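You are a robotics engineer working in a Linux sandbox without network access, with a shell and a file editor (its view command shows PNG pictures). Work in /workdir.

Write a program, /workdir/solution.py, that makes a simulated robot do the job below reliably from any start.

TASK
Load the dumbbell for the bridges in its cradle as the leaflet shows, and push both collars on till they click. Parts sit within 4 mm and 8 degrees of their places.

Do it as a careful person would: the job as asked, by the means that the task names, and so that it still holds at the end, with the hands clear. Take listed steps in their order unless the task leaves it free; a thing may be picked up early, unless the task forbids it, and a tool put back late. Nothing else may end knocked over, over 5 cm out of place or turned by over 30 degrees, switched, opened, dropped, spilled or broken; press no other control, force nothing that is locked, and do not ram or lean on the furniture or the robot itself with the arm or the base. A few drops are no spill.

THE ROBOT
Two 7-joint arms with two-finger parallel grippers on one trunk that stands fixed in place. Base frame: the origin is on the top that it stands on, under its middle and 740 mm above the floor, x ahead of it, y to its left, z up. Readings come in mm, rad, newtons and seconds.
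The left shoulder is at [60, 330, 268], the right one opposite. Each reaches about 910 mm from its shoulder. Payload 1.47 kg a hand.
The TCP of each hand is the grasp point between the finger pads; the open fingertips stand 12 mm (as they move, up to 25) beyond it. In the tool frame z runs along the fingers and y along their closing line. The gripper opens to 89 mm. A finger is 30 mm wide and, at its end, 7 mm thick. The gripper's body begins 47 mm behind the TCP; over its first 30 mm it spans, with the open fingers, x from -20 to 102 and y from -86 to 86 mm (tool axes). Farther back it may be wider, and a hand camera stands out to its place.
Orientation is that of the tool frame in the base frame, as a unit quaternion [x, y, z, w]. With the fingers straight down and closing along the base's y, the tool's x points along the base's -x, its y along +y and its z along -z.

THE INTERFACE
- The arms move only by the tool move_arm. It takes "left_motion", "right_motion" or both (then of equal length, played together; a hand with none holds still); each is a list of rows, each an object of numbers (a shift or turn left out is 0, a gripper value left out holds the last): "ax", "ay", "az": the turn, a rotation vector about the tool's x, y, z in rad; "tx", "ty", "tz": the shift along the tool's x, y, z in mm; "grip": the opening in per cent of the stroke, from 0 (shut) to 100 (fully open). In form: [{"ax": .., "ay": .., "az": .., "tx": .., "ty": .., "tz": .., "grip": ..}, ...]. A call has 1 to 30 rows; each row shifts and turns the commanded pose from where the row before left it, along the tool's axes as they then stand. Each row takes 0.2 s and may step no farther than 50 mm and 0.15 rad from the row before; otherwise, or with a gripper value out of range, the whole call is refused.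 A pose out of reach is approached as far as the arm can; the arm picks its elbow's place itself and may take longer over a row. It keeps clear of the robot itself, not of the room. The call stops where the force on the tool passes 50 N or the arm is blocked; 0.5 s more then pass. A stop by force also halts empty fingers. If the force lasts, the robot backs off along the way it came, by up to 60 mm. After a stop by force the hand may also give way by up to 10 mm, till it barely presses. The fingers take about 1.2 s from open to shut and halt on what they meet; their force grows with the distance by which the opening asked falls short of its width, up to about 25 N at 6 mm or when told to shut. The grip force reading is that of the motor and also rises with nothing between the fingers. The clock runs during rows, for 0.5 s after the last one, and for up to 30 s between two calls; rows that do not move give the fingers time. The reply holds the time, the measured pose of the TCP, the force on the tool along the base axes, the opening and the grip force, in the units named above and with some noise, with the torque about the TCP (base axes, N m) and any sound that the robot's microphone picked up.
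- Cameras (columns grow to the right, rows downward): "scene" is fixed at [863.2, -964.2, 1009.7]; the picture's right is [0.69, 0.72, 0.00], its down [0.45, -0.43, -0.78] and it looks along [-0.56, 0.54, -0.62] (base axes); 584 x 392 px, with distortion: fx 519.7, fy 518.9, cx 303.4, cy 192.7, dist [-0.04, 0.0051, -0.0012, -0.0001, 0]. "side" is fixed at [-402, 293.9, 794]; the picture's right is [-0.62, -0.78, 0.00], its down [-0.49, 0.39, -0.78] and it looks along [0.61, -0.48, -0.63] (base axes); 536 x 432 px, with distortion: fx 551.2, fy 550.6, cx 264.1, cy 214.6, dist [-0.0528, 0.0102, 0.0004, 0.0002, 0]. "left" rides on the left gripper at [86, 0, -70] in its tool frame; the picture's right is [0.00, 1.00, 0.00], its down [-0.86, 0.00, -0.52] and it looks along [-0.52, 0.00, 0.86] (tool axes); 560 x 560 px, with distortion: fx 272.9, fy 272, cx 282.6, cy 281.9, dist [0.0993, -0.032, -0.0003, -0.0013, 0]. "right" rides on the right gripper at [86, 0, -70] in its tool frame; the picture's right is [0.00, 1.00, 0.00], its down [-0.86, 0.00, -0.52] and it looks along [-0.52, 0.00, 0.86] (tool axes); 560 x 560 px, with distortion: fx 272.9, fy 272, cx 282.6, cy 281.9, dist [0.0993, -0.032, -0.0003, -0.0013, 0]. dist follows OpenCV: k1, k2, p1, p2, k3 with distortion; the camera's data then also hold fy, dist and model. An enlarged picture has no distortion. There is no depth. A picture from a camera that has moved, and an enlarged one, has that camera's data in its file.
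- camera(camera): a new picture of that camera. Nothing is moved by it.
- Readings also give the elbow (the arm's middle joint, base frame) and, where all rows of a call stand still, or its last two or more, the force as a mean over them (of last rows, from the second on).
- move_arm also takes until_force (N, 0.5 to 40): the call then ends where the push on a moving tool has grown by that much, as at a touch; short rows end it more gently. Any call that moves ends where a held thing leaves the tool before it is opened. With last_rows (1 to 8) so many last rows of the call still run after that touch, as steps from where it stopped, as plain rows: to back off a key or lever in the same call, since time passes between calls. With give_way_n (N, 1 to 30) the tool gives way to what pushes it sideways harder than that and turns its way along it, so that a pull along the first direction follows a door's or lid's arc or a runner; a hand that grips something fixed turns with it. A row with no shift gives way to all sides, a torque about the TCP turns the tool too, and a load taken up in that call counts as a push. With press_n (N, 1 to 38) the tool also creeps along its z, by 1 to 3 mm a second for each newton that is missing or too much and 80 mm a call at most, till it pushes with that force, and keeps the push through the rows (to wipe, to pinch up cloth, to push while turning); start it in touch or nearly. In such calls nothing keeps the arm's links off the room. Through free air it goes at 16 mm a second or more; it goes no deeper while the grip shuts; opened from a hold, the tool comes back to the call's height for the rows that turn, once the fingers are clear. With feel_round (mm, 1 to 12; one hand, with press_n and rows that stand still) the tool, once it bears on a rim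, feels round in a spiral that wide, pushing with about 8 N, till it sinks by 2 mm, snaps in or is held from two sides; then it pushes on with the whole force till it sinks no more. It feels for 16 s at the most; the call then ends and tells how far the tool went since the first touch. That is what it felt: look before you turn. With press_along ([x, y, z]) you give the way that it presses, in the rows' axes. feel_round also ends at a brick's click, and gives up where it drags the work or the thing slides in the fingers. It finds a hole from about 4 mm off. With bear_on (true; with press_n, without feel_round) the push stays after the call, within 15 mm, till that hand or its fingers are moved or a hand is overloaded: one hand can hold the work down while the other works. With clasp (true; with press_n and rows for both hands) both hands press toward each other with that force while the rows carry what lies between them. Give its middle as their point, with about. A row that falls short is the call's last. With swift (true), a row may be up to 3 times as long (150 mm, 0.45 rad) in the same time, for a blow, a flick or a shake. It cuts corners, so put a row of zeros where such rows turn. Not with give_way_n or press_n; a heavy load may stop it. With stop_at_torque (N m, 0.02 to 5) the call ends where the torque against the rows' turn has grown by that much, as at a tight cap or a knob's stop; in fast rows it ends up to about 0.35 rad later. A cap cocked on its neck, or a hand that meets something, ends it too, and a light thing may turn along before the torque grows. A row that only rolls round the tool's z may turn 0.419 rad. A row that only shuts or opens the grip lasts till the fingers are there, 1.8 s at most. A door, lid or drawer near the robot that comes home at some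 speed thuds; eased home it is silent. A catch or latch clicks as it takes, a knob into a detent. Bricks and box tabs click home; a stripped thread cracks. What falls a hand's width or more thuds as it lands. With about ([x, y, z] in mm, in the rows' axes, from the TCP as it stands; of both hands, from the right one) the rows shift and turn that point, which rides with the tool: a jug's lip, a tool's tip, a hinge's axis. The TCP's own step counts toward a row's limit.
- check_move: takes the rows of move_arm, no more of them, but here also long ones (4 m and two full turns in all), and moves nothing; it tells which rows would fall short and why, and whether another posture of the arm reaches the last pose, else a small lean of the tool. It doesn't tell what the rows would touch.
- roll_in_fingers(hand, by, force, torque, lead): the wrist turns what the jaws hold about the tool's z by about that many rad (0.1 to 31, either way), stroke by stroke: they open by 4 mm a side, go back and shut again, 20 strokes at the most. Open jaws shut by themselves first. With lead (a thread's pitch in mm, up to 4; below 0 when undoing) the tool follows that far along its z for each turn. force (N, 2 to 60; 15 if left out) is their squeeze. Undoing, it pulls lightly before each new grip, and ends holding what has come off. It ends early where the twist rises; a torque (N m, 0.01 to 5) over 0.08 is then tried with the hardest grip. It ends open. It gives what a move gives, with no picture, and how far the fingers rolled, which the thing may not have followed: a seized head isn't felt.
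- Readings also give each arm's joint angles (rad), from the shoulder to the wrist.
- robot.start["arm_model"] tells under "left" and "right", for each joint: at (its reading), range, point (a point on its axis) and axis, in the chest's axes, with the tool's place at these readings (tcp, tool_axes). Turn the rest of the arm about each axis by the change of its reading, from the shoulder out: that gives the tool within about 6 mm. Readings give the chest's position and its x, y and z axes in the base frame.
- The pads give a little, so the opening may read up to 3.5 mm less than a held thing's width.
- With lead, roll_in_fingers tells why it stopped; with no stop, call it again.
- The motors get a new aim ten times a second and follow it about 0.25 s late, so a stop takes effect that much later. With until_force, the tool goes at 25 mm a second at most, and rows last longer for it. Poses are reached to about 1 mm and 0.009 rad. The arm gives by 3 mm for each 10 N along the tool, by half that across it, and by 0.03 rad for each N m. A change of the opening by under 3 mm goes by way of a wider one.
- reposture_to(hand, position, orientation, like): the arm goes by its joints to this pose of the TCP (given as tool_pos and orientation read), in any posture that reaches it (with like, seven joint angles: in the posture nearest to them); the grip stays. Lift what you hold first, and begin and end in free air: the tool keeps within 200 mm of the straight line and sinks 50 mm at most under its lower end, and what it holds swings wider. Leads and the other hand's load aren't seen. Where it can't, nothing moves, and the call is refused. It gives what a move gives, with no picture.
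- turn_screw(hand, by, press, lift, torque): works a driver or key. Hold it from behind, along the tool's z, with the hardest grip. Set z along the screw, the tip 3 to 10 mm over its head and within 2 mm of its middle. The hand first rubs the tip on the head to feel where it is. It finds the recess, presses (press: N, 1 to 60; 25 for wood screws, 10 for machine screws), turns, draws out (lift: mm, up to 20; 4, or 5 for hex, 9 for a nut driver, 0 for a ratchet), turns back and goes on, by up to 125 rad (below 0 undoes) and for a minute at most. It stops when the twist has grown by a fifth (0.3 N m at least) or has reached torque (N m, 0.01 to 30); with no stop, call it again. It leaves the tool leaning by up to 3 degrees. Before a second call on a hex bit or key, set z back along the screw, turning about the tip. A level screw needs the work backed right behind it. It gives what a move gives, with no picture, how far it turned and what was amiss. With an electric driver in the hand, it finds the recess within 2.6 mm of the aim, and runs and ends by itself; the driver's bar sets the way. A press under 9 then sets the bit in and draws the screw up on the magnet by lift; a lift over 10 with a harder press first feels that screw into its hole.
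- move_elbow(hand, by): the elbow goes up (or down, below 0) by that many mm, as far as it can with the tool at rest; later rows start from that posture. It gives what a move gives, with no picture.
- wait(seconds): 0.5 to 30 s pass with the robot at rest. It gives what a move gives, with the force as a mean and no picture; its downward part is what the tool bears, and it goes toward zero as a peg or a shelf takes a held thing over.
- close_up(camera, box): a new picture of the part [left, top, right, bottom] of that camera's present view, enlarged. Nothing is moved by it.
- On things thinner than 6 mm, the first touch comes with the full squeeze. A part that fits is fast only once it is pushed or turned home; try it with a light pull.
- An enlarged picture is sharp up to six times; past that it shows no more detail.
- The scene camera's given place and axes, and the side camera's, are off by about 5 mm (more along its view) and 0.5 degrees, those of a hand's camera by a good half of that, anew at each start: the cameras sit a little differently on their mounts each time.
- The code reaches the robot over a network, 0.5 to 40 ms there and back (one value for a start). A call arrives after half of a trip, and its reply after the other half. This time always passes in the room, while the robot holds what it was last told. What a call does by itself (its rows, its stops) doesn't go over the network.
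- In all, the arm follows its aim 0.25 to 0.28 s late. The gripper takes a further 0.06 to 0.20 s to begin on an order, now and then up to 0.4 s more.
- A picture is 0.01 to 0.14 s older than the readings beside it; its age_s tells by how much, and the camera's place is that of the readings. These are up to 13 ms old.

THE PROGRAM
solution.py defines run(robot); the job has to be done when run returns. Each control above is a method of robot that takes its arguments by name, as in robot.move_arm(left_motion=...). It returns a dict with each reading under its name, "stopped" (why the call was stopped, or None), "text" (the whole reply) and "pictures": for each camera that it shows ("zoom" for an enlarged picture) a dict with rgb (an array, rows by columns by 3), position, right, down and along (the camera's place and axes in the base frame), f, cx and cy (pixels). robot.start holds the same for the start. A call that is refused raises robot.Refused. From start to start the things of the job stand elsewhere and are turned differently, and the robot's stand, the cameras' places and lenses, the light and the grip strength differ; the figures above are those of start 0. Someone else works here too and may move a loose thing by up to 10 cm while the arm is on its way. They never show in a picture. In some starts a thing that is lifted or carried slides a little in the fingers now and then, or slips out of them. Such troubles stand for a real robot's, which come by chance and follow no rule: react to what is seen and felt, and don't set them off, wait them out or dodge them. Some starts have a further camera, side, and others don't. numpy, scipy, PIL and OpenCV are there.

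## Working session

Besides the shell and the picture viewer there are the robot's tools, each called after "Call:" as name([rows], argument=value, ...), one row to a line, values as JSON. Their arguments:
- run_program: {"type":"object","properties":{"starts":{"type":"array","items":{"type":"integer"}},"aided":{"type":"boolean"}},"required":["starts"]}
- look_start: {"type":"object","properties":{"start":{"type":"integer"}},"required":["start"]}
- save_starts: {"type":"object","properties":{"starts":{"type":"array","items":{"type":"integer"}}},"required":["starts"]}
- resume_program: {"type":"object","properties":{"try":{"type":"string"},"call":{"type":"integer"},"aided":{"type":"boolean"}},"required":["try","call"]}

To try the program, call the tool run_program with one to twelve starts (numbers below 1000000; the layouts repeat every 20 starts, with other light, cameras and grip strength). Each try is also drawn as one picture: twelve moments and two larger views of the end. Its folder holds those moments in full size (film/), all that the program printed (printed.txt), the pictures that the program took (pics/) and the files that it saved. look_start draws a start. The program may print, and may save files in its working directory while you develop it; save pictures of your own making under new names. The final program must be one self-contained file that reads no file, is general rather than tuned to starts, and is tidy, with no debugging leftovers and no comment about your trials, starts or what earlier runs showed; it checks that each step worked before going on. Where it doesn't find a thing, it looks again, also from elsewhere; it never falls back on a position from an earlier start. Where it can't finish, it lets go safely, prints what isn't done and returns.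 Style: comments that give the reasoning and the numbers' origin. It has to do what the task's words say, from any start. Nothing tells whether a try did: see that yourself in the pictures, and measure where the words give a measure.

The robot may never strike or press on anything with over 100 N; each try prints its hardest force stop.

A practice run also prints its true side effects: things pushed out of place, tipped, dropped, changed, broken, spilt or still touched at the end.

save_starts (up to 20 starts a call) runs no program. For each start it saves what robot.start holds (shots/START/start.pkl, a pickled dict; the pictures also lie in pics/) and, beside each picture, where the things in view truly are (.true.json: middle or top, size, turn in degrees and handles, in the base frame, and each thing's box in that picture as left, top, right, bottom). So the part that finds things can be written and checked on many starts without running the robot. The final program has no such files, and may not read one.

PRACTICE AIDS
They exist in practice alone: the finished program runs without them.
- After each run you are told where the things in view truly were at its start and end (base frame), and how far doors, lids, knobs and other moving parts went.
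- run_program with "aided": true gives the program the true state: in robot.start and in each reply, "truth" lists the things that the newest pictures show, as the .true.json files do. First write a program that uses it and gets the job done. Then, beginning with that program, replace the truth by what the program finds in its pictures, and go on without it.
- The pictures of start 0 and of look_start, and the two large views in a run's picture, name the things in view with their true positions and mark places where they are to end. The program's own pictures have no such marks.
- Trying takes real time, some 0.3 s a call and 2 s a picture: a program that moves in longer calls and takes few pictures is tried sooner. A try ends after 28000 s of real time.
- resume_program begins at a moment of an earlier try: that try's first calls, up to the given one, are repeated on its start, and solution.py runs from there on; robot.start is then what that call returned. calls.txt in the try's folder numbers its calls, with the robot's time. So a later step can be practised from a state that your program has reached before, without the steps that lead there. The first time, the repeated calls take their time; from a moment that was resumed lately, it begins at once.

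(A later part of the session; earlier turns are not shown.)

```bash
cd /workdir && for r in 009 011 012 013 030 031 032; do echo "== $r"; ls runs/${r}_start3 | tr '\n' ' '; echo; f=runs/${r}_start3/log.txt; [ -f $f ] || f=runs/${r}_start3/printed.txt; tail -n 14 $f | cut -c1-240; done
```

```text
== 009
calls.txt film film.png log.txt pics printed.txt solution.py 
    RESULT collar 45 miss [32.29 -0.5  22.79] aerr 0.001 [ 0.14 -0.26 -0.04  2.81  0.06  1.38  1.64]  ["right hand out of reach, approached as far as the arm can: row 3 (row 3: the arm would meet the robot's body; short by 6.0 mm and 0.0 ra
40 62s move r [227.8, -302.8, 154.9] F [0.3, -0.3, 0.3] M [-0.02, -0.02, 0.0] w 43.8 q [ 0.12 -0.21 -0.04  2.55  0.05  1.58  1.64] W338  ['hardest press of base, trunk or arm so far: 38 N', 'stops so far: 1']
41 63s repo r [250.0, -250.1, 199.8] F [0.5, 0.1, -0.1] M [0.02, -0.01, 0.01] w 43.8 q [0.18 0.04 0.01 2.25 0.17 1.88 1.72] W338  ['hardest press of base, trunk or arm so far: 38 N', 'stops so far: 1']
42 64s move r [250.1, -250.0, 199.7] F [0.2, 0.6, 0.2] M [-0.02, 0.0, -0.02] w 32.5 q [0.18 0.04 0.01 2.25 0.17 1.88 1.72] W338  ['hardest press of base, trunk or arm so far: 38 N', 'stops so far: 1']
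43 65s move r [227.6, -264.6, 152.4] F [0.7, 0.1, -0.1] M [0.01, 0.01, 0.02] w 32.5 q [0.17 0.02 0.   2.42 0.14 1.7  1.67] W338 stopped in row 5 (right hand): the arm was blocked (hand on something outside); the commanded pose is now the  [
44 70s move r [159.1, -279.0, 91.4] F [0.0, -0.1, 0.6] M [-0.03, 0.02, 0.01] w 32.5 q [ 0.17 -0.01  0.01  2.69  0.14  1.45  1.64] W338  ["right hand out of reach, approached as far as the arm can: row 11 (row 11: the arm would meet the robo
    RESULT straddle 60 miss [21.98  6.   22.9 ] aerr 0.046 [ 0.17 -0.01  0.01  2.69  0.14  1.45  1.64]  ["right hand out of reach, approached as far as the arm can: row 11 (row 11: the arm would meet the robot's body; short by 10.0 mm and 0
45 71s move r [219.3, -278.0, 150.0] F [-0.1, -0.3, 0.1] M [-0.02, 0.01, -0.02] w 32.5 q [ 0.15 -0.   -0.01  2.45  0.12  1.69  1.65] W338  ['hardest press of base, trunk or arm so far: 48 N', 'stops so far: 2']
46 72s repo r [250.4, -249.8, 200.6] F [0.6, -0.4, -0.1] M [0.01, -0.03, 0.03] w 32.5 q [0.17 0.04 0.02 2.25 0.17 1.88 1.72] W338  ['hardest press of base, trunk or arm so far: 48 N', 'stops so far: 2']
47 73s move r [250.3, -249.9, 200.4] F [-0.4, 0.6, 0.1] M [0.01, -0.03, 0.0] w 43.6 q [0.17 0.04 0.02 2.25 0.17 1.88 1.72] W338  ['hardest press of base, trunk or arm so far: 48 N', 'stops so far: 2']
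48 75s move r [229.9, -275.9, 152.5] F [-0.2, -0.1, 0.0] M [0.02, -0.02, 0.02] w 43.6 q [ 0.15  0.02 -0.    2.42  0.12  1.7   1.65] W338 stopped in row 5 (right hand): the arm was blocked (hand on something outside); the commanded pose is n
49 79s move r [164.1, -295.4, 92.7] F [-0.7, -0.6, -0.5] M [0.0, 0.0, -0.02] w 43.6 q [ 0.13 -0.01 -0.02  2.69  0.09  1.46  1.61] W338  ["right hand out of reach, approached as far as the arm can: row 10 (row 10: the arm would meet the robo
    RESULT collar 60 miss [25.24  7.6  23.2 ] aerr 0.052 [ 0.13 -0.01 -0.02  2.69  0.09  1.46  1.61]  ["right hand out of reach, approached as far as the arm can: row 10 (row 10: the arm would meet the robot's body; short by 6.0 mm and 0.0 
50 80s move r [225.2, -296.4, 152.6] F [0.5, 0.1, 0.0] M [0.04, 0.01, 0.0] w 43.6 q [ 0.12 -0.   -0.03  2.44  0.07  1.7   1.61] W338  ['hardest press of base, trunk or arm so far: 54 N', 'stops so far: 3']
== 011
calls.txt film film.png log.txt pics printed.txt r005.pkl solution.py 
1 1s move l [385.3, -68.4, 398.3] F [0.5, -1.1, -0.2] M [0.01, 0.0, -0.01] w 88.8 q [ 0.79  0.17  0.11  1.34 -0.02  1.63 -2.24] W307  
2 4s repo l [312.2, -64.1, 364.0] F [0.5, -0.3, 0.4] M [0.04, 0.01, -0.03] w 88.8 q [ 0.87 -0.03  0.14  1.68  0.    1.49 -0.57] W338  
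3 7s repo l [240.0, -60.6, 330.1] F [0.1, 0.2, -0.2] M [0.0, 0.03, -0.03] w 88.8 q [ 0.96 -0.17  0.16  1.93  0.02  1.38  1.12] W360  
4 8s wait l [240.1, -60.7, 330.1] F [0.6, -0.8, 0.1] M [0.01, -0.06, -0.01] w 88.8 q [ 0.96 -0.17  0.16  1.93  0.02  1.38  1.12] W359  
5 close_up {'camera': 'left', 'box': [0, 0, 560, 560]}
    ['stopped', 'text', '1.06 times; it has an f, cx and cy of its own', 'truth', 'pictures'] {'position': array([326.3, -60.6, 400.6]), 'right': array([-0., -1., -0.]), 'down': array([-0.86, -0.  ,  0.52]), 'along': array([-0.52,  0.  , -0
6 10s repo r [158.7, -645.0, 346.5] F [-0.3, 0.0, 0.3] M [0.02, -0.03, -0.01] w 89.0 q [-1.2  -0.45 -0.02  2.12 -0.07  1.53  0.35] W359  
7 12s repo r [250.0, -560.3, 330.0] F [-0.1, -0.1, -0.2] M [0.01, -0.01, -0.01] w 89.0 q [-0.8  -0.51  0.02  2.21 -0.11  1.57 -0.78] W360  
8 14s repo l [220.4, -145.6, 255.1] F [0.2, 0.0, -0.2] M [0.02, 0.0, 0.02] w 88.8 q [1.1  0.16 0.06 1.77 0.22 1.31 0.28] W276  
9 reposture_to REFUSED it found no way there; nothing moved
== 012
calls.txt film film.png log.txt pics printed.txt r005.pkl r040.pkl solution.py 
    expect [ 124.2  -285.49   61.88]
53 79s move r [198.8, -285.9, 140.8] F [-0.3, 0.4, -0.6] M [-0.03, 0.02, 0.03] w 0.0 q [ 0.07 -0.47  0.08  2.76  0.12  1.47  0.09] W344  
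54 80s move r [195.7, -295.0, 139.7] F [-0.7, -0.1, 1.2] M [0.01, 0.04, 0.0] w 0.0 q [ 0.02 -0.5   0.04  2.79  0.13  1.46  0.14] W344  
55 84s move r [155.1, -293.9, 140.2] F [0.2, -0.7, 0.1] M [-0.02, -0.01, -0.01] w 0.0 q [ 0.03 -0.7   0.04  2.9   0.14  1.54  0.14] W344  
56 85s wait r [155.3, -293.9, 140.2] F [-1.4, 0.7, -0.2] M [0.02, -0.03, -0.02] w 0.0 q [ 0.03 -0.69  0.04  2.9   0.14  1.54  0.14] W344  
    RESULT plate yaw-8 miss [3.13 1.34 0.79] aerr 0.003 [ 0.03 -0.69  0.04  2.9   0.14  1.54  0.14]  []
    expect [ 124.94 -289.81   62.85]
57 86s move r [197.5, -296.9, 140.2] F [-0.3, -0.1, 0.1] M [0.02, -0.01, 0.02] w 0.0 q [ 0.02 -0.5   0.04  2.78  0.12  1.47  0.13] W344  
58 87s move r [197.7, -299.4, 140.1] F [0.1, -0.4, -0.1] M [-0.04, -0.01, -0.01] w 0.0 q [-0.02 -0.51  0.01  2.79  0.14  1.46  0.17] W344  
59 90s move r [152.6, -299.4, 139.2] F [-1.1, -0.8, 0.2] M [-0.01, -0.03, 0.0] w 0.0 q [-0.02 -0.72  0.01  2.92  0.14  1.55  0.18] W344  
60 92s wait r [152.6, -299.4, 139.2] F [0.2, 0.1, 0.6] M [-0.02, 0.0, -0.05] w 0.0 q [-0.02 -0.72  0.01  2.92  0.13  1.54  0.18] W344  
    RESULT plate yaw-14 miss [ 1.03 -1.03 -0.21] aerr 0.004 [-0.02 -0.72  0.01  2.92  0.13  1.54  0.18]  []
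    expect [ 122.77 -292.09   61.88]
61 93s move r [195.9, -298.0, 139.1] F [0.3, 0.9, -0.3] M [-0.01, 0.02, -0.01] w 0.0 q [-0.02 -0.51  0.01  2.8   0.14  1.46  0.18] W344  
== 013
calls.txt film film.png log.txt pics printed.txt r009.pkl r014.pkl r017.pkl r020.pkl r023.pkl r028.pkl r033.pkl r036.pkl r040.pkl r048.pkl r051.pkl r054.pkl r058.pkl r062.pkl r065.pkl r069.pkl solution.py views.pkl 
58 close_up {'camera': 'right', 'box': [0, 0, 560, 560]}
59 74s move r [299.9, -400.3, 260.2] F [-0.2, 0.0, -0.2] M [0.0, -0.02, -0.02] w 30.0 q [-0.24 -0.65  0.    2.49 -0.04  1.47 -0.24] W344  
60 76s repo r [251.1, -335.7, 168.1] F [0.9, 1.1, -0.7] M [0.0, -0.03, -0.04] w 30.0 q [-0.02 -0.73  0.    2.8  -0.01  1.34 -0.02] W344  
61 76s wait r [251.3, -335.9, 168.4] F [0.5, -0.8, -0.2] M [-0.02, 0.02, 0.01] w 30.0 q [-0.03 -0.73  0.    2.8  -0.    1.34 -0.02] W344  
62 close_up {'camera': 'right', 'box': [181, 119, 383, 321]}
63 78s repo r [247.1, -428.5, 157.6] F [0.1, -0.6, 0.3] M [-0.05, 0.03, -0.01] w 30.0 q [-0.4  -0.64  0.01  2.78 -0.09  1.25 -0.35] W344  
64 79s wait r [247.1, -428.1, 157.7] F [0.6, 0.6, 0.4] M [-0.01, 0.0, 0.0] w 30.0 q [-0.4  -0.64  0.02  2.78 -0.09  1.25 -0.35] W343  
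65 close_up {'camera': 'right', 'box': [195, 133, 369, 307]}
66 80s move r [247.1, -428.1, 157.6] F [0.4, 0.2, -0.3] M [-0.03, -0.01, -0.01] w 56.0 q [-0.4  -0.64  0.02  2.78 -0.09  1.25 -0.35] W344  
67 82s repo r [250.9, -478.3, 137.3] F [-0.7, 0.2, -0.1] M [-0.01, 0.01, 0.04] w 56.0 q [-0.63 -0.64  0.02  2.86 -0.06  1.01  0.98] W344  
68 83s wait r [250.8, -478.3, 137.2] F [0.1, 0.6, -0.5] M [0.0, -0.05, -0.03] w 56.0 q [-0.63 -0.64  0.02  2.86 -0.06  1.01  0.98] W344  
69 close_up {'camera': 'right', 'box': [219, 207, 337, 325]}
70 85s repo r [275.6, -438.4, 198.4] F [-0.8, -0.2, -0.2] M [0.0, 0.01, 0.04] w 56.0 q [-0.43 -0.69  0.01  2.7  -0.05  1.26  0.38] W344  
71 87s repo r [300.5, -399.8, 259.9] F [0.4, -0.3, 0.0] M [-0.01, -0.02, -0.02] w 56.0 q [-0.24 -0.64 -0.    2.49 -0.04  1.47 -0.24] W344  
== 030
calls.txt film film.png log.txt pics printed.txt solution.py views.pkl 
      changed [('large', 251, -335, 91, -1, 91)]
309 472s move r [243.0, -335.1, 132.1] F [0.0, 0.2, -4.2] M [0.02, 0.01, 0.01] w 10.9 q [-0.03 -0.78 -0.    2.93 -0.    1.2  -0.02] W344  
      changed [('large', 250, -333, 73, -1, 91)]
310 473s move r [242.2, -333.6, 114.0] F [-0.4, -0.4, -4.1] M [0.01, -0.02, 0.02] w 10.9 q [-0.02 -0.74  0.    2.97  0.    1.12 -0.02] W344 stopped in row 6 (right hand): UNTIL; the commanded pose now lies on the row's line, as far along as
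      changed [('large', 245, -336, 72, -3, 94)]
311 474s move r [242.3, -333.7, 114.1] F [-0.3, 0.2, 0.2] M [0.0, 0.0, -0.02] w 20.9 q [-0.02 -0.74 -0.    2.97  0.    1.12 -0.02] W344  
      changed [('large', 245, -336, 52, 0, 90)]
312 476s move r [260.4, -333.9, 203.7] F [0.4, -0.8, -0.2] M [0.03, -0.01, 0.0] w 20.9 q [-0.02 -0.78 -0.    2.72  0.    1.41 -0.02] W344  
    PRINT Stopped: 6 attempts at the right large plate at 70 mm failed. Not in place: the right large plate at 70 mm, the left large plate at 81 mm, the right large plate at 81 mm, the left small plate at 91 mm, the right small plate at 91 
313 477s move l [299.8, 99.8, 259.5] F [0.6, 0.4, 0.8] M [0.0, -0.01, -0.01] w 42.1 q [-0.2  -0.53  0.73  2.28  0.42  1.45  0.34] W344  
314 478s move l [299.8, 99.8, 259.5] F [-0.5, 0.1, 0.4] M [0.01, 0.03, 0.03] w 42.1 q [-0.2  -0.53  0.73  2.28  0.42  1.45  0.34] W344  
315 479s move r [260.4, -334.0, 203.6] F [0.0, -1.1, 0.6] M [0.01, 0.0, 0.01] w 30.9 q [-0.02 -0.78 -0.    2.72  0.    1.41 -0.02] W344  
316 480s move r [260.4, -334.0, 203.6] F [-0.9, 0.4, -0.1] M [0.01, -0.01, -0.01] w 30.9 q [-0.02 -0.78 -0.    2.72  0.    1.41 -0.02] W344  
    PRINT calls 316 maxW 375
== 031
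calls.txt film film.png log.txt pics printed.txt solution.py views.pkl 
      changed [('dumbbell', 243, -188, 61, -5, 103), ('leaflet', 671, -150, 133, 90, 0)]
78 215s move l [242.9, -188.4, 69.9] F [1.0, -0.9, -6.8] M [-0.06, -0.05, 0.02] w 28.9 q [ 0.9   0.49  0.36  1.89 -0.23  0.8  -1.1 ] W204  
      changed [('dumbbell', 242, -187, 35, -11, 100)]
79 216s move l [242.0, -186.4, 44.6] F [0.9, 0.6, -5.3] M [-0.15, 0.12, 0.04] w 28.9 q [ 0.91  0.54  0.35  1.91 -0.25  0.74 -1.08] W196  
      changed [('dumbbell', 199, -221, 34, -12, 100)]
80 221s move l [199.3, -220.7, 43.4] F [0.0, 0.0, -5.5] M [-0.03, 0.03, 0.01] w 28.9 q [ 1.    0.6   0.36  1.81 -0.28  0.78 -0.98] W168  
      changed [('dumbbell', 200, -221, 34, -12, 100)]
81 222s wait l [199.3, -220.6, 43.4] F [0.1, -0.4, -6.7] M [-0.01, 0.05, -0.03] w 28.9 q [ 1.    0.6   0.36  1.81 -0.28  0.78 -0.98] W168  
    PRINT az 38 z 35.2 tip radius 46.8 free [ 0.1 -0.4 -6.7] q1r -1.38
      changed [('dumbbell', 244, -184, 34, -13, 99), ('leaflet', 671, -150, 133, 90, 0)]
82 224s move l [244.0, -183.9, 43.8] F [-0.2, 0.2, -7.4] M [-0.01, 0.01, 0.0] w 28.9 q [ 0.9   0.54  0.35  1.92 -0.26  0.74 -1.08] W198  
      changed [('dumbbell', 253, -178, 119, -12, 99)]
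83 227s move l [252.9, -177.8, 128.4] F [-0.3, -0.4, -7.1] M [0.0, 0.02, -0.02] w 28.9 q [ 0.84  0.38  0.41  1.88 -0.18  0.92 -1.15] W230  
    PRINT calls 83 maxW 254
== 032
calls.txt film film.png log.txt pics printed.txt solution.py views.pkl 
80 197s move l [219.2, -175.0, 76.1] F [-0.2, -0.6, -6.4] M [-0.01, 0.0, 0.0] w 29.8 q [ 1.04  0.41  0.23  1.99 -0.13  0.76 -1.02] W209  
      changed [('dumbbell', 221, -175, 69, -55, 90)]
81 198s move l [220.6, -175.4, 76.9] F [-0.3, -0.3, -6.6] M [0.0, 0.03, 0.0] w 29.8 q [ 1.04  0.41  0.23  1.98 -0.13  0.77 -1.02] W208  
      changed [('dumbbell', 221, -175, 67, -55, 90)]
82 198s move l [220.3, -175.0, 75.2] F [0.5, 0.1, -6.6] M [0.0, -0.01, 0.01] w 29.8 q [ 1.04  0.41  0.23  1.98 -0.13  0.76 -1.02] W208  
      changed [('dumbbell', 221, -176, 68, -53, 90)]
83 199s move l [220.4, -176.0, 76.3] F [-0.5, 0.0, -7.0] M [-0.01, -0.01, -0.02] w 29.8 q [ 1.04  0.41  0.23  1.98 -0.13  0.77 -1.02] W208  
      changed [('dumbbell', 211, -184, 69, -65, 90)]
84 202s move l [211.2, -183.8, 77.4] F [1.4, 0.4, -6.9] M [0.0, 0.02, -0.03] w 29.8 q [ 1.06  0.42  0.24  1.96 -0.14  0.78 -1.  ] W202 stopped in row 15 (left hand): UNTIL; the commanded pose now lies on the row's line, as far along as the 
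85 204s wait l [211.2, -183.8, 77.3] F [0.4, 0.3, -6.6] M [0.0, 0.08, 0.05] w 29.8 q [ 1.06  0.42  0.24  1.96 -0.14  0.78 -1.  ] W202  
    PRINT z 69.1 tip radius 80.0 touch [ 0.4  0.3 -6.6] q [ 2.44  0.32 -2.68  1.7   0.04  1.9  -0.04] [([211.0, -184.0, 69.0], 90)]
      changed [('dumbbell', 219, -174, 68, -59, 90)]
86 205s move l [219.3, -174.8, 76.7] F [-0.2, 0.3, -6.6] M [-0.06, -0.05, -0.03] w 29.8 q [ 1.04  0.41  0.24  1.99 -0.13  0.76 -1.02] W209  
    PRINT calls 86 maxW 227
```

View /workdir/runs/057_start503/film.png

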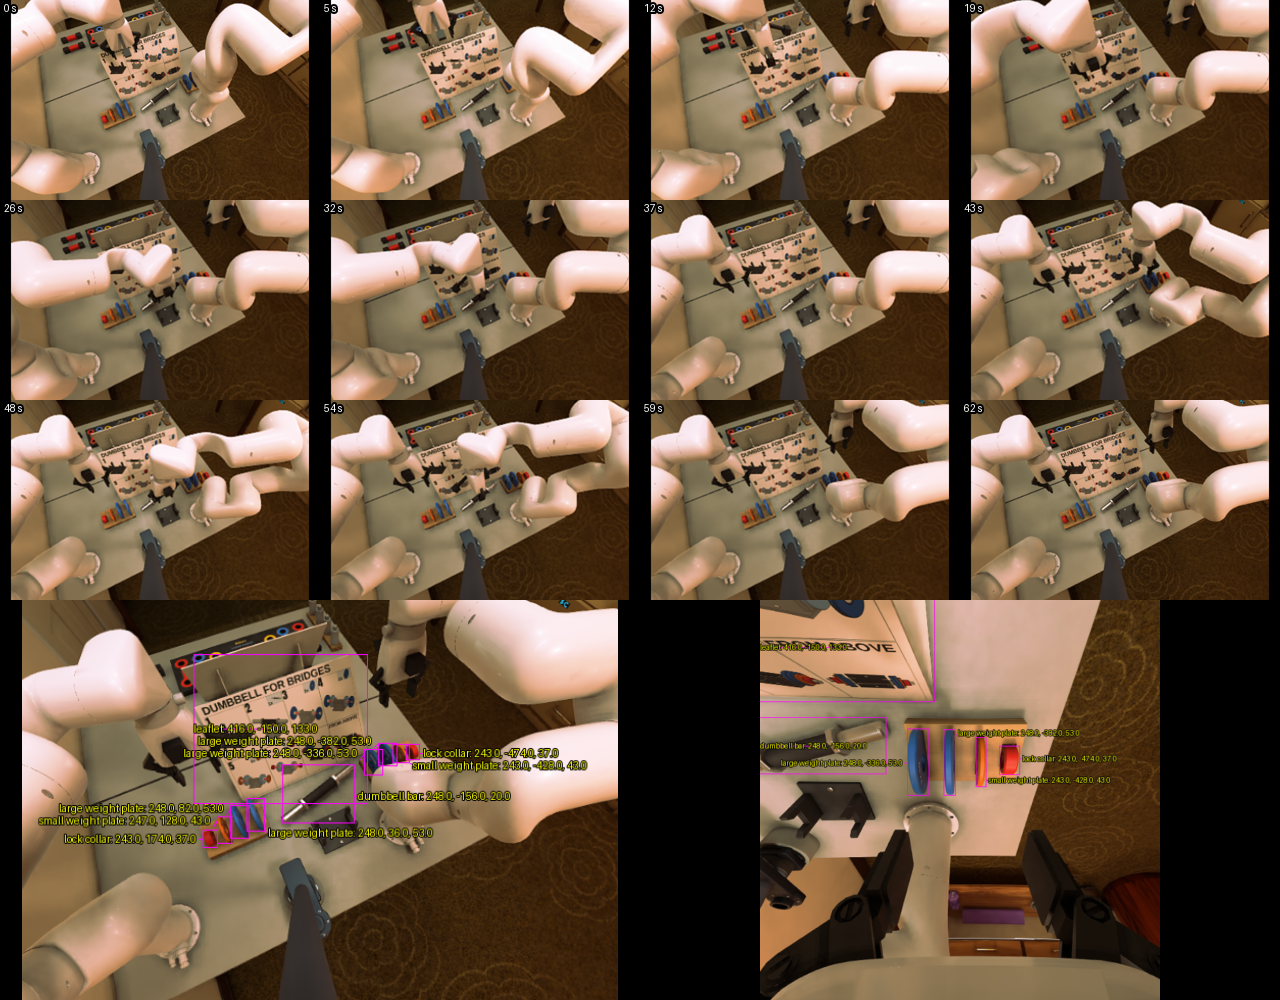

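```bash
cd /workdir && grep "PRINT" runs/031_start3/log.txt runs/032_start3/log.txt | cut -c1-220; grep -n "dumbbell" runs/030_start3/log.txt | tail -5 | cut -c1-200; grep -n "PRINT" runs/030_start3/log.txt | cut -c1-160; grep -n " r \[1[0-9][0-9]\.[0-9], -2[89]" runs/030_start3/log.txt | head -12 | cut -c1-260
```

```text
runs/031_start3/log.txt:    PRINT az 38 z 120.1 tip radius 69.0 touch [ 0.9  0.7 -6.7] q1r -0.23
runs/031_start3/log.txt:    PRINT az 38 z 99.9 tip radius 77.4 touch [-0.8  0.5 -4.9] q1r -0.23
runs/031_start3/log.txt:    PRINT az 38 z 86.1 tip radius 81.5 touch [ 0.2  1.  -7.3] q1r -0.23
runs/031_start3/log.txt:    PRINT az 38 z 72.0 tip radius 81.3 touch [ 1.5  0.8 -7.9] q1r -0.23
runs/031_start3/log.txt:    PRINT az 38 z 60.8 tip radius 81.4 touch [ 0.5  0.2 -5.5] q1r -0.23
runs/031_start3/log.txt:    PRINT az 38 z 47.7 tip radius 81.1 touch [-0.2  0.6 -6.7] q1r -0.23
runs/031_start3/log.txt:    PRINT az 38 z 34.6 tip radius 46.7 free [-0.1 -0.3 -6.9] q1r -0.23
runs/031_start3/log.txt:    PRINT az 38 z 27.7 tip radius 103.3 touch [-1.6 -0.1 -6.4] q1r -0.23
runs/031_start3/log.txt:    PRINT az 50 z 123.5 tip radius 66.8 touch [ 2.4  1.4 -7. ] q1r -0.23
runs/031_start3/log.txt:    PRINT az 50 z 100.6 tip radius 78.0 touch [ 0.6  0.9 -6.5] q1r -0.23
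runs/031_start3/log.txt:    PRINT az 50 z 86.8 tip radius 100.7 touch [ 3.5 -2.2 -6. ] q1r -0.23
runs/031_start3/log.txt:    PRINT az 25 z 100.1 tip radius 82.5 touch [ 2.   1.1 -6.7] q1r -0.23
runs/031_start3/log.txt:    PRINT az 25 z 84.5 tip radius 83.0 touch [ 1.6 -0.5 -7.4] q1r -0.23
runs/031_start3/log.txt:    PRINT az 25 z 61.0 tip radius 82.3 touch [ 1.2  0.6 -6.4] q1r -0.23
runs/031_start3/log.txt:    PRINT az 25 z 41.7 tip radius 99.3 touch [-0.1  0.8 -6.7] q1r -0.23
runs/031_start3/log.txt:    PRINT az 38 z 100.7 tip radius 79.9 touch [ 0.4  0.8 -7.7] q1r -1.38
runs/031_start3/log.txt:    PRINT az 38 z 61.5 tip radius 79.6 touch [ 0.1  1.1 -6.4] q1r -1.38
runs/031_start3/log.txt:    PRINT az 38 z 35.2 tip radius 46.8 free [ 0.1 -0.4 -6.7] q1r -1.38
runs/031_start3/log.txt:    PRINT calls 83 maxW 254
runs/032_start3/log.txt:    PRINT z 69.1 tip radius 80.0 touch [ 0.2  1.  -7.4] q [-0.3 -0.5 -0.   1.7 -0.   1.9  0. ] [([212.0, -184.0, 69.0], 90)]
runs/032_start3/log.txt:    PRINT z 67.8 tip radius 80.2 touch [ 0.6  0.8 -6.3] q [-1.16 -0.5  -0.03  1.7  -0.01  1.9   0.02] [([212.0, -184.0, 68.0], 90)]
runs/032_start3/log.txt:    PRINT z 67.6 tip radius 80.0 touch [-0.4  0.3 -6.5] q [-2.02 -0.5  -0.05  1.7  -0.02  1.9   0.03] [([212.0, -184.0, 68.0], 90)]
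runs/032_start3/log.txt:    PRINT z 68.6 tip radius 80.2 touch [ 0.8  0.8 -5.7] q [-2.84 -0.5  -0.07  1.7  -0.03  1.9   0.04] [([212.0, -184.0, 68.0], 90)]
runs/032_start3/log.txt:    PRINT z 68.6 tip radius 80.2 touch [ 1.2  1.  -5.3] q [-2.94 -0.47  1.41  1.7  -0.03  1.9   0.03] [([211.0, -183.0, 69.0], 90)]
runs/032_start3/log.txt:    PRINT z 66.8 tip radius 80.0 touch [ 0.8  1.2 -6.8] q [-1.5  -0.32  1.39  1.7   0.01  1.9  -0.01] [([211.0, -184.0, 66.0], 90)]
runs/032_start3/log.txt:    PRINT z 68.2 tip radius 80.0 touch [-0.2  0.3 -6.6] q [-0.   -0.3   0.    1.7   0.    1.9  -0.01] [([211.0, -183.0, 68.0], 90)]
runs/032_start3/log.txt:    PRINT z 67.8 tip radius 80.1 touch [ 0.8  1.1 -6.1] q [ 1.24  0.08 -1.32  1.7  -0.01  1.9   0.02] [([211.0, -183.0, 67.0], 90)]
runs/032_start3/log.txt:    PRINT z 69.1 tip radius 80.0 touch [ 0.4  0.3 -6.6] q [ 2.44  0.32 -2.68  1.7   0.04  1.9  -0.04] [([211.0, -184.0, 69.0], 90)]
runs/032_start3/log.txt:    PRINT calls 86 maxW 227
109:      changed [('dumbbell', 126, -149, 66, -153, 85), ('large', 126, -6, 61, -176, 89)]
128:      changed [('dumbbell', 125, -149, 66, -153, 86), ('large', 124, -61, 60, 176, 91)]
131:      changed [('dumbbell', 126, -149, 66, -150, 86), ('large', 125, -63, 58, -151, 86)]
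158:      changed [('dumbbell', 126, -149, 65, -156, 86)]
327:      changed [('dumbbell', 126, -148, 65, -161, 86), ('large', 177, -292, 75, -1, 91)]
183:    PRINT the right large plate at 70 mm: the way was blocked
232:    PRINT the right large plate at 70 mm: the way was blocked
277:    PRINT the right large plate at 70 mm: the way was blocked
329:    PRINT the right large plate at 70 mm: the way was blocked
384:    PRINT the right large plate at 70 mm: the way was blocked
431:    PRINT the right large plate at 70 mm: the way was blocked
446:    PRINT Stopped: 6 attempts at the right large plate at 70 mm failed. Not in place: the right large plate at 70 mm, the left large plate at 81 mm, the rig
451:    PRINT calls 316 maxW 375
182:135 194s move r [181.0, -292.9, 119.8] F [1.6, -0.1, -5.8] M [0.02, -0.11, -0.04] w 10.9 q [ 0.1  -0.79  0.07  2.98  0.11  1.36  0.09] W344 stopped in row 16 (right hand): UNTIL; the commanded pose now lies on the row's line, as far along as the tool 
231:168 246s move r [182.5, -293.4, 117.5] F [0.1, 0.3, -4.5] M [0.0, 0.02, 0.02] w 10.8 q [ 0.09 -0.78  0.09  2.98  0.12  1.35  0.09] W344 stopped in row 16 (right hand): UNTIL; the commanded pose now lies on the row's line, as far along as the tool 
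276:199 298s move r [183.0, -295.0, 118.4] F [-0.4, 0.4, -5.5] M [0.02, -0.03, 0.0] w 10.8 q [ 0.09 -0.78  0.08  2.98  0.11  1.35  0.09] W344 stopped in row 16 (right hand): UNTIL; the commanded pose now lies on the row's line, as far along as the tool 
328:235 354s move r [178.5, -292.5, 118.8] F [0.5, -0.6, -4.6] M [-0.01, -0.01, -0.01] w 11.0 q [ 0.09 -0.79  0.07  2.98  0.13  1.37  0.09] W344 stopped in row 17 (right hand): UNTIL; the commanded pose now lies on the row's line, as far along as the tool 
383:273 412s move r [181.5, -292.8, 118.1] F [-0.2, -0.5, -5.8] M [-0.01, -0.04, -0.01] w 10.8 q [ 0.09 -0.79  0.08  2.98  0.12  1.35  0.08] W344 stopped in row 16 (right hand): UNTIL; the commanded pose now lies on the row's line, as far along as the tool 
430:305 465s move r [179.1, -291.9, 116.8] F [-0.1, -0.2, -4.9] M [0.0, 0.0, -0.04] w 10.9 q [ 0.09 -0.78  0.08  2.98  0.13  1.36  0.09] W344 stopped in row 17 (right hand): UNTIL; the commanded pose now lies on the row's line, as far along as the tool 
```

Call:
run_program(starts=[520,521,522,523,524,525,526,527,528,529])

```text
start 520: the program ran to its end; ended at 817 s after 541 calls; force stops 0; side effects: none; picture: runs/068_start520/film.png
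truly, at the start (base frame, mm): dumbbell bar middle [228.0, -86.0, 20.0], turned 168.0 degrees; large weight plate middle [248.0, 86.0, 53.0], turned 180.0 degrees; large weight plate middle [248.0, 132.0, 53.0], turned -180.0 degrees; small weight plate middle [247.0, 178.0, 43.0], turned 180.0 degrees; large weight plate middle [248.0, -286.0, 53.0], turned 180.0 degrees; large weight plate middle [248.0, -332.0, 53.0], turned 180.0 degrees; small weight plate middle [243.0, -378.0, 43.0], turned 0.0 degrees; lock collar middle [243.0, 224.0, 37.0], turned 180.0 degrees; lock collar middle [243.0, -424.0, 37.0], turned 0.0 degrees; leaflet middle [419.0, -132.0, 133.0], turned -89.0 degrees; leaflet middle [671.0, -100.0, 133.0], turned 90.0 degrees
truly, at the end (base frame, mm): dumbbell bar middle [124.0, -98.0, 62.0], turned -180.0 degrees; large weight plate middle [124.0, -28.0, 60.0], turned -180.0 degrees; large weight plate middle [124.0, -17.0, 60.0], turned -180.0 degrees; large weight plate middle [124.0, -169.0, 61.0], turned -180.0 degrees; large weight plate middle [124.0, -180.0, 61.0], turned -180.0 degrees; small weight plate middle [124.0, -190.0, 61.0], turned -180.0 degrees; lock collar middle [124.0, 9.0, 62.0], turned 0.0 degrees; lock collar middle [124.0, -206.0, 62.0], turned -180.0 degrees; leaflet middle [419.0, -132.0, 133.0], turned -89.0 degrees
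the left large plate at 81 mm: it slid down to the fingertips
the left collar at 106 mm: it slipped out of the fingers
the left collar at 106 mm: the collar first had to be moved to where it can be gripped
the left collar at 106 mm: the collar first had to be moved to where it can be gripped
The dumbbell is loaded, and both collars clicked.

start 521: the program ran to its end; ended at 572 s after 379 calls; force stops 0; side effects: none; picture: runs/068_start521/film.png
truly, at the start (base frame, mm): dumbbell bar middle [240.0, -74.0, 20.0], turned 178.0 degrees; large weight plate middle [248.0, 136.0, 53.0], turned 180.0 degrees; large weight plate middle [248.0, 182.0, 53.0], turned 180.0 degrees; small weight plate middle [247.0, 228.0, 43.0], turned 180.0 degrees; large weight plate middle [247.0, -236.0, 53.0], turned 180.0 degrees; large weight plate middle [247.0, -282.0, 53.0], turned 180.0 degrees; small weight plate middle [243.0, -328.0, 43.0], turned 0.0 degrees; lock collar middle [243.0, 274.0, 37.0], turned 180.0 degrees; lock collar middle [243.0, -374.0, 37.0], turned 0.0 degrees; leaflet middle [415.0, -61.0, 133.0], turned -91.0 degrees; leaflet middle [671.0, -50.0, 133.0], turned 90.0 degrees
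truly, at the end (base frame, mm): dumbbell bar middle [124.0, -50.0, 62.0], turned 180.0 degrees; large weight plate middle [124.0, 20.0, 60.0], turned 180.0 degrees; large weight plate middle [124.0, 31.0, 60.0], turned 180.0 degrees; small weight plate middle [124.0, 41.0, 60.0], turned 180.0 degrees; large weight plate middle [124.0, -121.0, 60.0], turned -180.0 degrees; large weight plate middle [124.0, -132.0, 60.0], turned -180.0 degrees; small weight plate middle [124.0, -142.0, 61.0], turned -180.0 degrees; lock collar middle [124.0, 57.0, 62.0], turned 0.0 degrees; lock collar middle [124.0, -158.0, 62.0], turned 180.0 degrees; leaflet middle [415.0, -61.0, 133.0], turned -91.0 degrees
The dumbbell is loaded, and both collars clicked.

start 522: the program ran to its end; ended at 571 s after 372 calls; force stops 0; side effects: none; picture: runs/068_start522/film.png
truly, at the start (base frame, mm): dumbbell bar middle [241.0, -37.0, 20.0], turned -168.0 degrees; large weight plate middle [248.0, 136.0, 53.0], turned 180.0 degrees; large weight plate middle [248.0, 182.0, 53.0], turned -180.0 degrees; small weight plate middle [247.0, 228.0, 43.0], turned 180.0 degrees; large weight plate middle [248.0, -236.0, 53.0], turned 180.0 degrees; large weight plate middle [248.0, -282.0, 53.0], turned 180.0 degrees; small weight plate middle [243.0, -328.0, 43.0], turned 0.0 degrees; lock collar middle [243.0, 274.0, 37.0], turned 180.0 degrees; lock collar middle [243.0, -374.0, 37.0], turned 0.0 degrees; leaflet middle [416.0, -50.0, 133.0], turned -90.0 degrees; leaflet middle [671.0, -50.0, 133.0], turned 90.0 degrees
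truly, at the end (base frame, mm): dumbbell bar middle [124.0, -48.0, 62.0], turned 180.0 degrees; large weight plate middle [125.0, 22.0, 60.0], turned 180.0 degrees; large weight plate middle [125.0, 33.0, 60.0], turned 180.0 degrees; small weight plate middle [125.0, 43.0, 60.0], turned 180.0 degrees; large weight plate middle [124.0, -119.0, 60.0], turned 180.0 degrees; large weight plate middle [124.0, -130.0, 60.0], turned 180.0 degrees; small weight plate middle [124.0, -140.0, 61.0], turned 180.0 degrees; lock collar middle [125.0, 60.0, 62.0], turned 0.0 degrees; lock collar middle [124.0, -156.0, 62.0], turned 180.0 degrees; leaflet middle [416.0, -50.0, 133.0], turned -90.0 degrees
The dumbbell is loaded, and both collars clicked.

start 523: the program ran to its end; ended at 62 s after 43 calls; force stops 0; side effects: none; picture: runs/068_start523/film.png
truly, at the start (base frame, mm): dumbbell bar middle [248.0, -156.0, 20.0], turned -164.0 degrees; large weight plate middle [248.0, 36.0, 53.0], turned 180.0 degrees; large weight plate middle [248.0, 82.0, 53.0], turned 180.0 degrees; small weight plate middle [247.0, 128.0, 43.0], turned 180.0 degrees; large weight plate middle [247.0, -336.0, 53.0], turned 180.0 degrees; large weight plate middle [247.0, -382.0, 53.0], turned 180.0 degrees; small weight plate middle [243.0, -428.0, 43.0], turned 0.0 degrees; lock collar middle [243.0, 174.0, 37.0], turned 180.0 degrees; lock collar middle [243.0, -474.0, 37.0], turned 0.0 degrees; leaflet middle [416.0, -150.0, 133.0], turned -90.0 degrees; leaflet middle [671.0, -150.0, 133.0], turned 90.0 degrees
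truly, at the end (base frame, mm): dumbbell bar middle [248.0, -156.0, 20.0], turned -164.0 degrees; large weight plate middle [248.0, 36.0, 53.0], turned 180.0 degrees; large weight plate middle [248.0, 82.0, 53.0], turned 180.0 degrees; small weight plate middle [247.0, 128.0, 43.0], turned 180.0 degrees; large weight plate middle [247.0, -336.0, 53.0], turned 180.0 degrees; large weight plate middle [247.0, -382.0, 53.0], turned 180.0 degrees; small weight plate middle [243.0, -428.0, 43.0], turned 0.0 degrees; lock collar middle [243.0, 174.0, 37.0], turned 180.0 degrees; lock collar middle [243.0, -474.0, 37.0], turned 0.0 degrees; leaflet middle [416.0, -150.0, 133.0], turned -90.0 degrees
Stopped: the right arm's pedestal leaves no room to put plates on the bar. Not in place: the bar, the left large plate at 70 mm, the right large plate at 70 mm, the left large plate at 81 mm, the right large plate at 81 mm, the left small plate at 91 mm, the right small plate at 91 mm, the left collar at 106 mm, the right collar at 106 mm.

start 524: the program ran to its end; ended at 679 s after 440 calls; force stops 0; side effects: none; picture: runs/068_start524/film.png
truly, at the start (base frame, mm): dumbbell bar middle [272.0, 7.0, 20.0], turned -175.0 degrees; large weight plate middle [248.0, 186.0, 53.0], turned 180.0 degrees; large weight plate middle [248.0, 232.0, 53.0], turned 180.0 degrees; small weight plate middle [247.0, 278.0, 43.0], turned 180.0 degrees; large weight plate middle [248.0, -186.0, 53.0], turned 180.0 degrees; large weight plate middle [247.0, -232.0, 53.0], turned 180.0 degrees; small weight plate middle [243.0, -278.0, 43.0], turned 0.0 degrees; lock collar middle [243.0, 324.0, 37.0], turned 180.0 degrees; lock collar middle [243.0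, -324.0, 37.0], turned 0.0 degrees; leaflet middle [416.0, 0.0, 133.0], turned -90.0 degrees; leaflet middle [671.0, 0.0, 133.0], turned 90.0 degrees
truly, at the end (base frame, mm): dumbbell bar middle [124.0, 0.0, 62.0], turned 180.0 degrees; large weight plate middle [124.0, 71.0, 60.0], turned 180.0 degrees; large weight plate middle [124.0, 82.0, 60.0], turned 180.0 degrees; small weight plate middle [124.0, 92.0, 60.0], turned 180.0 degrees; large weight plate middle [124.0, -70.0, 60.0], turned -180.0 degrees; large weight plate middle [124.0, -81.0, 60.0], turned -180.0 degrees; small weight plate middle [124.0, -91.0, 61.0], turned -180.0 degrees; lock collar middle [124.0, 108.0, 62.0], turned 0.0 degrees; lock collar middle [124.0, -108.0, 62.0], turned 180.0 degrees; leaflet middle [416.0, 0.0, 133.0], turned -90.0 degrees
the left collar at 106 mm: it slipped out of the fingers
the left collar at 106 mm: the collar first had to be moved to where it can be gripped
The dumbbell is loaded, and both collars clicked.

start 525: the program ran to its end; ended at 581 s after 388 calls; force stops 0; side effects: none; picture: runs/068_start525/film.png
truly, at the start (base frame, mm): dumbbell bar middle [221.0, -78.0, 20.0], turned -173.0 degrees; large weight plate middle [248.0, 136.0, 53.0], turned 180.0 degrees; large weight plate middle [248.0, 182.0, 53.0], turned -180.0 degrees; small weight plate middle [247.0, 228.0, 43.0], turned 180.0 degrees; large weight plate middle [248.0, -236.0, 53.0], turned 180.0 degrees; large weight plate middle [248.0, -282.0, 53.0], turned 180.0 degrees; small weight plate middle [243.0, -328.0, 43.0], turned 0.0 degrees; lock collar middle [243.0, 274.0, 37.0], turned 180.0 degrees; lock collar middle [243.0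, -374.0, 37.0], turned 0.0 degrees; leaflet middle [416.0, -50.0, 133.0], turned -90.0 degrees; leaflet middle [671.0, -50.0, 133.0], turned 90.0 degrees
truly, at the end (base frame, mm): dumbbell bar middle [124.0, -50.0, 62.0], turned 180.0 degrees; large weight plate middle [124.0, 21.0, 60.0], turned 180.0 degrees; large weight plate middle [124.0, 32.0, 60.0], turned 180.0 degrees; small weight plate middle [124.0, 42.0, 60.0], turned 180.0 degrees; large weight plate middle [124.0, -120.0, 60.0], turned 180.0 degrees; large weight plate middle [124.0, -131.0, 60.0], turned 180.0 degrees; small weight plate middle [124.0, -141.0, 61.0], turned 180.0 degrees; lock collar middle [124.0, 58.0, 62.0], turned 0.0 degrees; lock collar middle [124.0, -157.0, 62.0], turned 180.0 degrees; leaflet middle [416.0, -50.0, 133.0], turned -90.0 degrees
The dumbbell is loaded, and both collars clicked.

start 526: the program ran to its end; ended at 735 s after 473 calls; force stops 0; side effects: none; picture: runs/068_start526/film.png
truly, at the start (base frame, mm): dumbbell bar middle [252.0, -77.0, 20.0], turned -180.0 degrees; large weight plate middle [248.0, 136.0, 53.0], turned 180.0 degrees; large weight plate middle [248.0, 182.0, 53.0], turned -180.0 degrees; small weight plate middle [247.0, 228.0, 43.0], turned 180.0 degrees; large weight plate middle [248.0, -236.0, 53.0], turned 180.0 degrees; large weight plate middle [248.0, -282.0, 53.0], turned 180.0 degrees; small weight plate middle [243.0, -328.0, 43.0], turned 0.0 degrees; lock collar middle [243.0, 274.0, 37.0], turned 180.0 degrees; lock collar middle [243.0, -374.0, 37.0], turned 0.0 degrees; leaflet middle [416.0, -50.0, 133.0], turned -90.0 degrees; leaflet middle [671.0, -50.0, 133.0], turned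 90.0 degrees
truly, at the end (base frame, mm): dumbbell bar middle [124.0, -50.0, 62.0], turned -180.0 degrees; large weight plate middle [124.0, 20.0, 60.0], turned -180.0 degrees; large weight plate middle [124.0, 31.0, 60.0], turned -180.0 degrees; small weight plate middle [124.0, 41.0, 60.0], turned -180.0 degrees; large weight plate middle [124.0, -121.0, 60.0], turned -180.0 degrees; large weight plate middle [125.0, -132.0, 60.0], turned -180.0 degrees; small weight plate middle [125.0, -142.0, 61.0], turned -180.0 degrees; lock collar middle [124.0, 58.0, 62.0], turned -180.0 degrees; lock collar middle [125.0, -158.0, 62.0], turned -180.0 degrees; leaflet middle [416.0, -50.0, 133.0], turned -90.0 degrees
the left collar at 106 mm: it slid down to the fingertips
the left collar at 106 mm: it slipped out of the fingers
the left collar at 106 mm: the collar first had to be moved to where it can be gripped
The dumbbell is loaded, and both collars clicked.

start 527: the program ran to its end; ended at 597 s after 388 calls; force stops 0; side effects: none; picture: runs/068_start527/film.png
truly, at the start (base frame, mm): dumbbell bar middle [229.0, -65.0, 20.0], turned -178.0 degrees; large weight plate middle [248.0, 136.0, 53.0], turned 180.0 degrees; large weight plate middle [248.0, 182.0, 53.0], turned 180.0 degrees; small weight plate middle [247.0, 228.0, 43.0], turned 180.0 degrees; large weight plate middle [247.0, -236.0, 53.0], turned 180.0 degrees; large weight plate middle [247.0, -282.0, 53.0], turned 180.0 degrees; small weight plate middle [243.0, -328.0, 43.0], turned 0.0 degrees; lock collar middle [243.0, 274.0, 37.0], turned 180.0 degrees; lock collar middle [243.0, -374.0, 37.0], turned 0.0 degrees; leaflet middle [415.0, -67.0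, 133.0], turned -89.0 degrees; leaflet middle [671.0, -50.0, 133.0], turned 90.0 degrees
truly, at the end (base frame, mm): dumbbell bar middle [124.0, -49.0, 62.0], turned 180.0 degrees; large weight plate middle [124.0, 22.0, 60.0], turned 180.0 degrees; large weight plate middle [124.0, 33.0, 60.0], turned 180.0 degrees; small weight plate middle [124.0, 43.0, 60.0], turned 180.0 degrees; large weight plate middle [124.0, -119.0, 60.0], turned -180.0 degrees; large weight plate middle [124.0, -130.0, 60.0], turned -180.0 degrees; small weight plate middle [124.0, -140.0, 61.0], turned -180.0 degrees; lock collar middle [124.0, 59.0, 62.0], turned 0.0 degrees; lock collar middle [124.0, -157.0, 62.0], turned 180.0 degrees; leaflet middle [415.0, -67.0, 133.0], turned -89.0 degrees
The dumbbell is loaded, and both collars clicked.

start 528: the program ran to its end; ended at 173 s after 115 calls; force stops 0; side effects: none; picture: runs/068_start528/film.png
truly, at the start (base frame, mm): dumbbell bar middle [268.0, -14.0, 20.0], turned -176.0 degrees; large weight plate middle [248.0, 186.0, 53.0], turned 180.0 degrees; large weight plate middle [248.0, 232.0, 53.0], turned 180.0 degrees; small weight plate middle [247.0, 278.0, 43.0], turned 180.0 degrees; large weight plate middle [248.0, -186.0, 53.0], turned 180.0 degrees; large weight plate middle [247.0, -232.0, 53.0], turned 180.0 degrees; small weight plate middle [243.0, -278.0, 43.0], turned 0.0 degrees; lock collar middle [243.0, 324.0, 37.0], turned 180.0 degrees; lock collar middle [243.0, -324.0, 37.0], turned 0.0 degrees; leaflet middle [416.0, 18.0, 133.0], turned -91.0 degrees; leaflet middle [671.0, 0.0, 133.0], turned 90.0 degrees
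truly, at the end (base frame, mm): dumbbell bar middle [125.0, -2.0, 62.0], turned 180.0 degrees; large weight plate middle [139.0, 185.0, 6.0], turned 68.0 degrees; large weight plate middle [248.0, 232.0, 53.0], turned 180.0 degrees; small weight plate middle [247.0, 278.0, 43.0], turned 180.0 degrees; large weight plate middle [248.0, -186.0, 53.0], turned 180.0 degrees; large weight plate middle [247.0, -232.0, 53.0], turned 180.0 degrees; small weight plate middle [243.0, -278.0, 43.0], turned 0.0 degrees; lock collar middle [243.0, 324.0, 37.0], turned 180.0 degrees; lock collar middle [243.0, -324.0, 37.0], turned 0.0 degrees; leaflet middle [416.0, 18.0, 133.0], turned -91.0 degrees
the left large plate at 70 mm: it slipped out of the fingers
Stopped: the large plate is where the fingers have no room. Not in place: the left large plate at 70 mm, the right large plate at 70 mm, the left large plate at 81 mm, the right large plate at 81 mm, the left small plate at 91 mm, the right small plate at 91 mm, the left collar at 106 mm, the right collar at 106 mm.

start 529: the program ran to its end; ended at 584 s after 382 calls; force stops 0; side effects: none; picture: runs/068_start529/film.png
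truly, at the start (base frame, mm): dumbbell bar middle [236.0, -44.0, 20.0], turned 176.0 degrees; large weight plate middle [248.0, 136.0, 53.0], turned 180.0 degrees; large weight plate middle [248.0, 182.0, 53.0], turned 180.0 degrees; small weight plate middle [247.0, 228.0, 43.0], turned 180.0 degrees; large weight plate middle [247.0, -236.0, 53.0], turned 180.0 degrees; large weight plate middle [247.0, -282.0, 53.0], turned 180.0 degrees; small weight plate middle [243.0, -328.0, 43.0], turned 0.0 degrees; lock collar middle [243.0, 274.0, 37.0], turned 180.0 degrees; lock collar middle [243.0, -374.0, 37.0], turned 0.0 degrees; leaflet middle [413.0, -34.0, 133.0], turned -91.0 degrees; leaflet middle [671.0, -50.0, 133.0], turned 90.0 degrees
truly, at the end (base frame, mm): dumbbell bar middle [124.0, -49.0, 62.0], turned -180.0 degrees; large weight plate middle [124.0, 22.0, 60.0], turned 180.0 degrees; large weight plate middle [124.0, 33.0, 60.0], turned 180.0 degrees; small weight plate middle [124.0, 43.0, 60.0], turned 180.0 degrees; large weight plate middle [124.0, -119.0, 60.0], turned -180.0 degrees; large weight plate middle [124.0, -130.0, 60.0], turned -180.0 degrees; small weight plate middle [124.0, -140.0, 61.0], turned -180.0 degrees; lock collar middle [124.0, 59.0, 62.0], turned 0.0 degrees; lock collar middle [125.0, -157.0, 62.0], turned -180.0 degrees; leaflet middle [413.0, -34.0, 133.0], turned -91.0 degrees
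The dumbbell is loaded, and both collars clicked.
```

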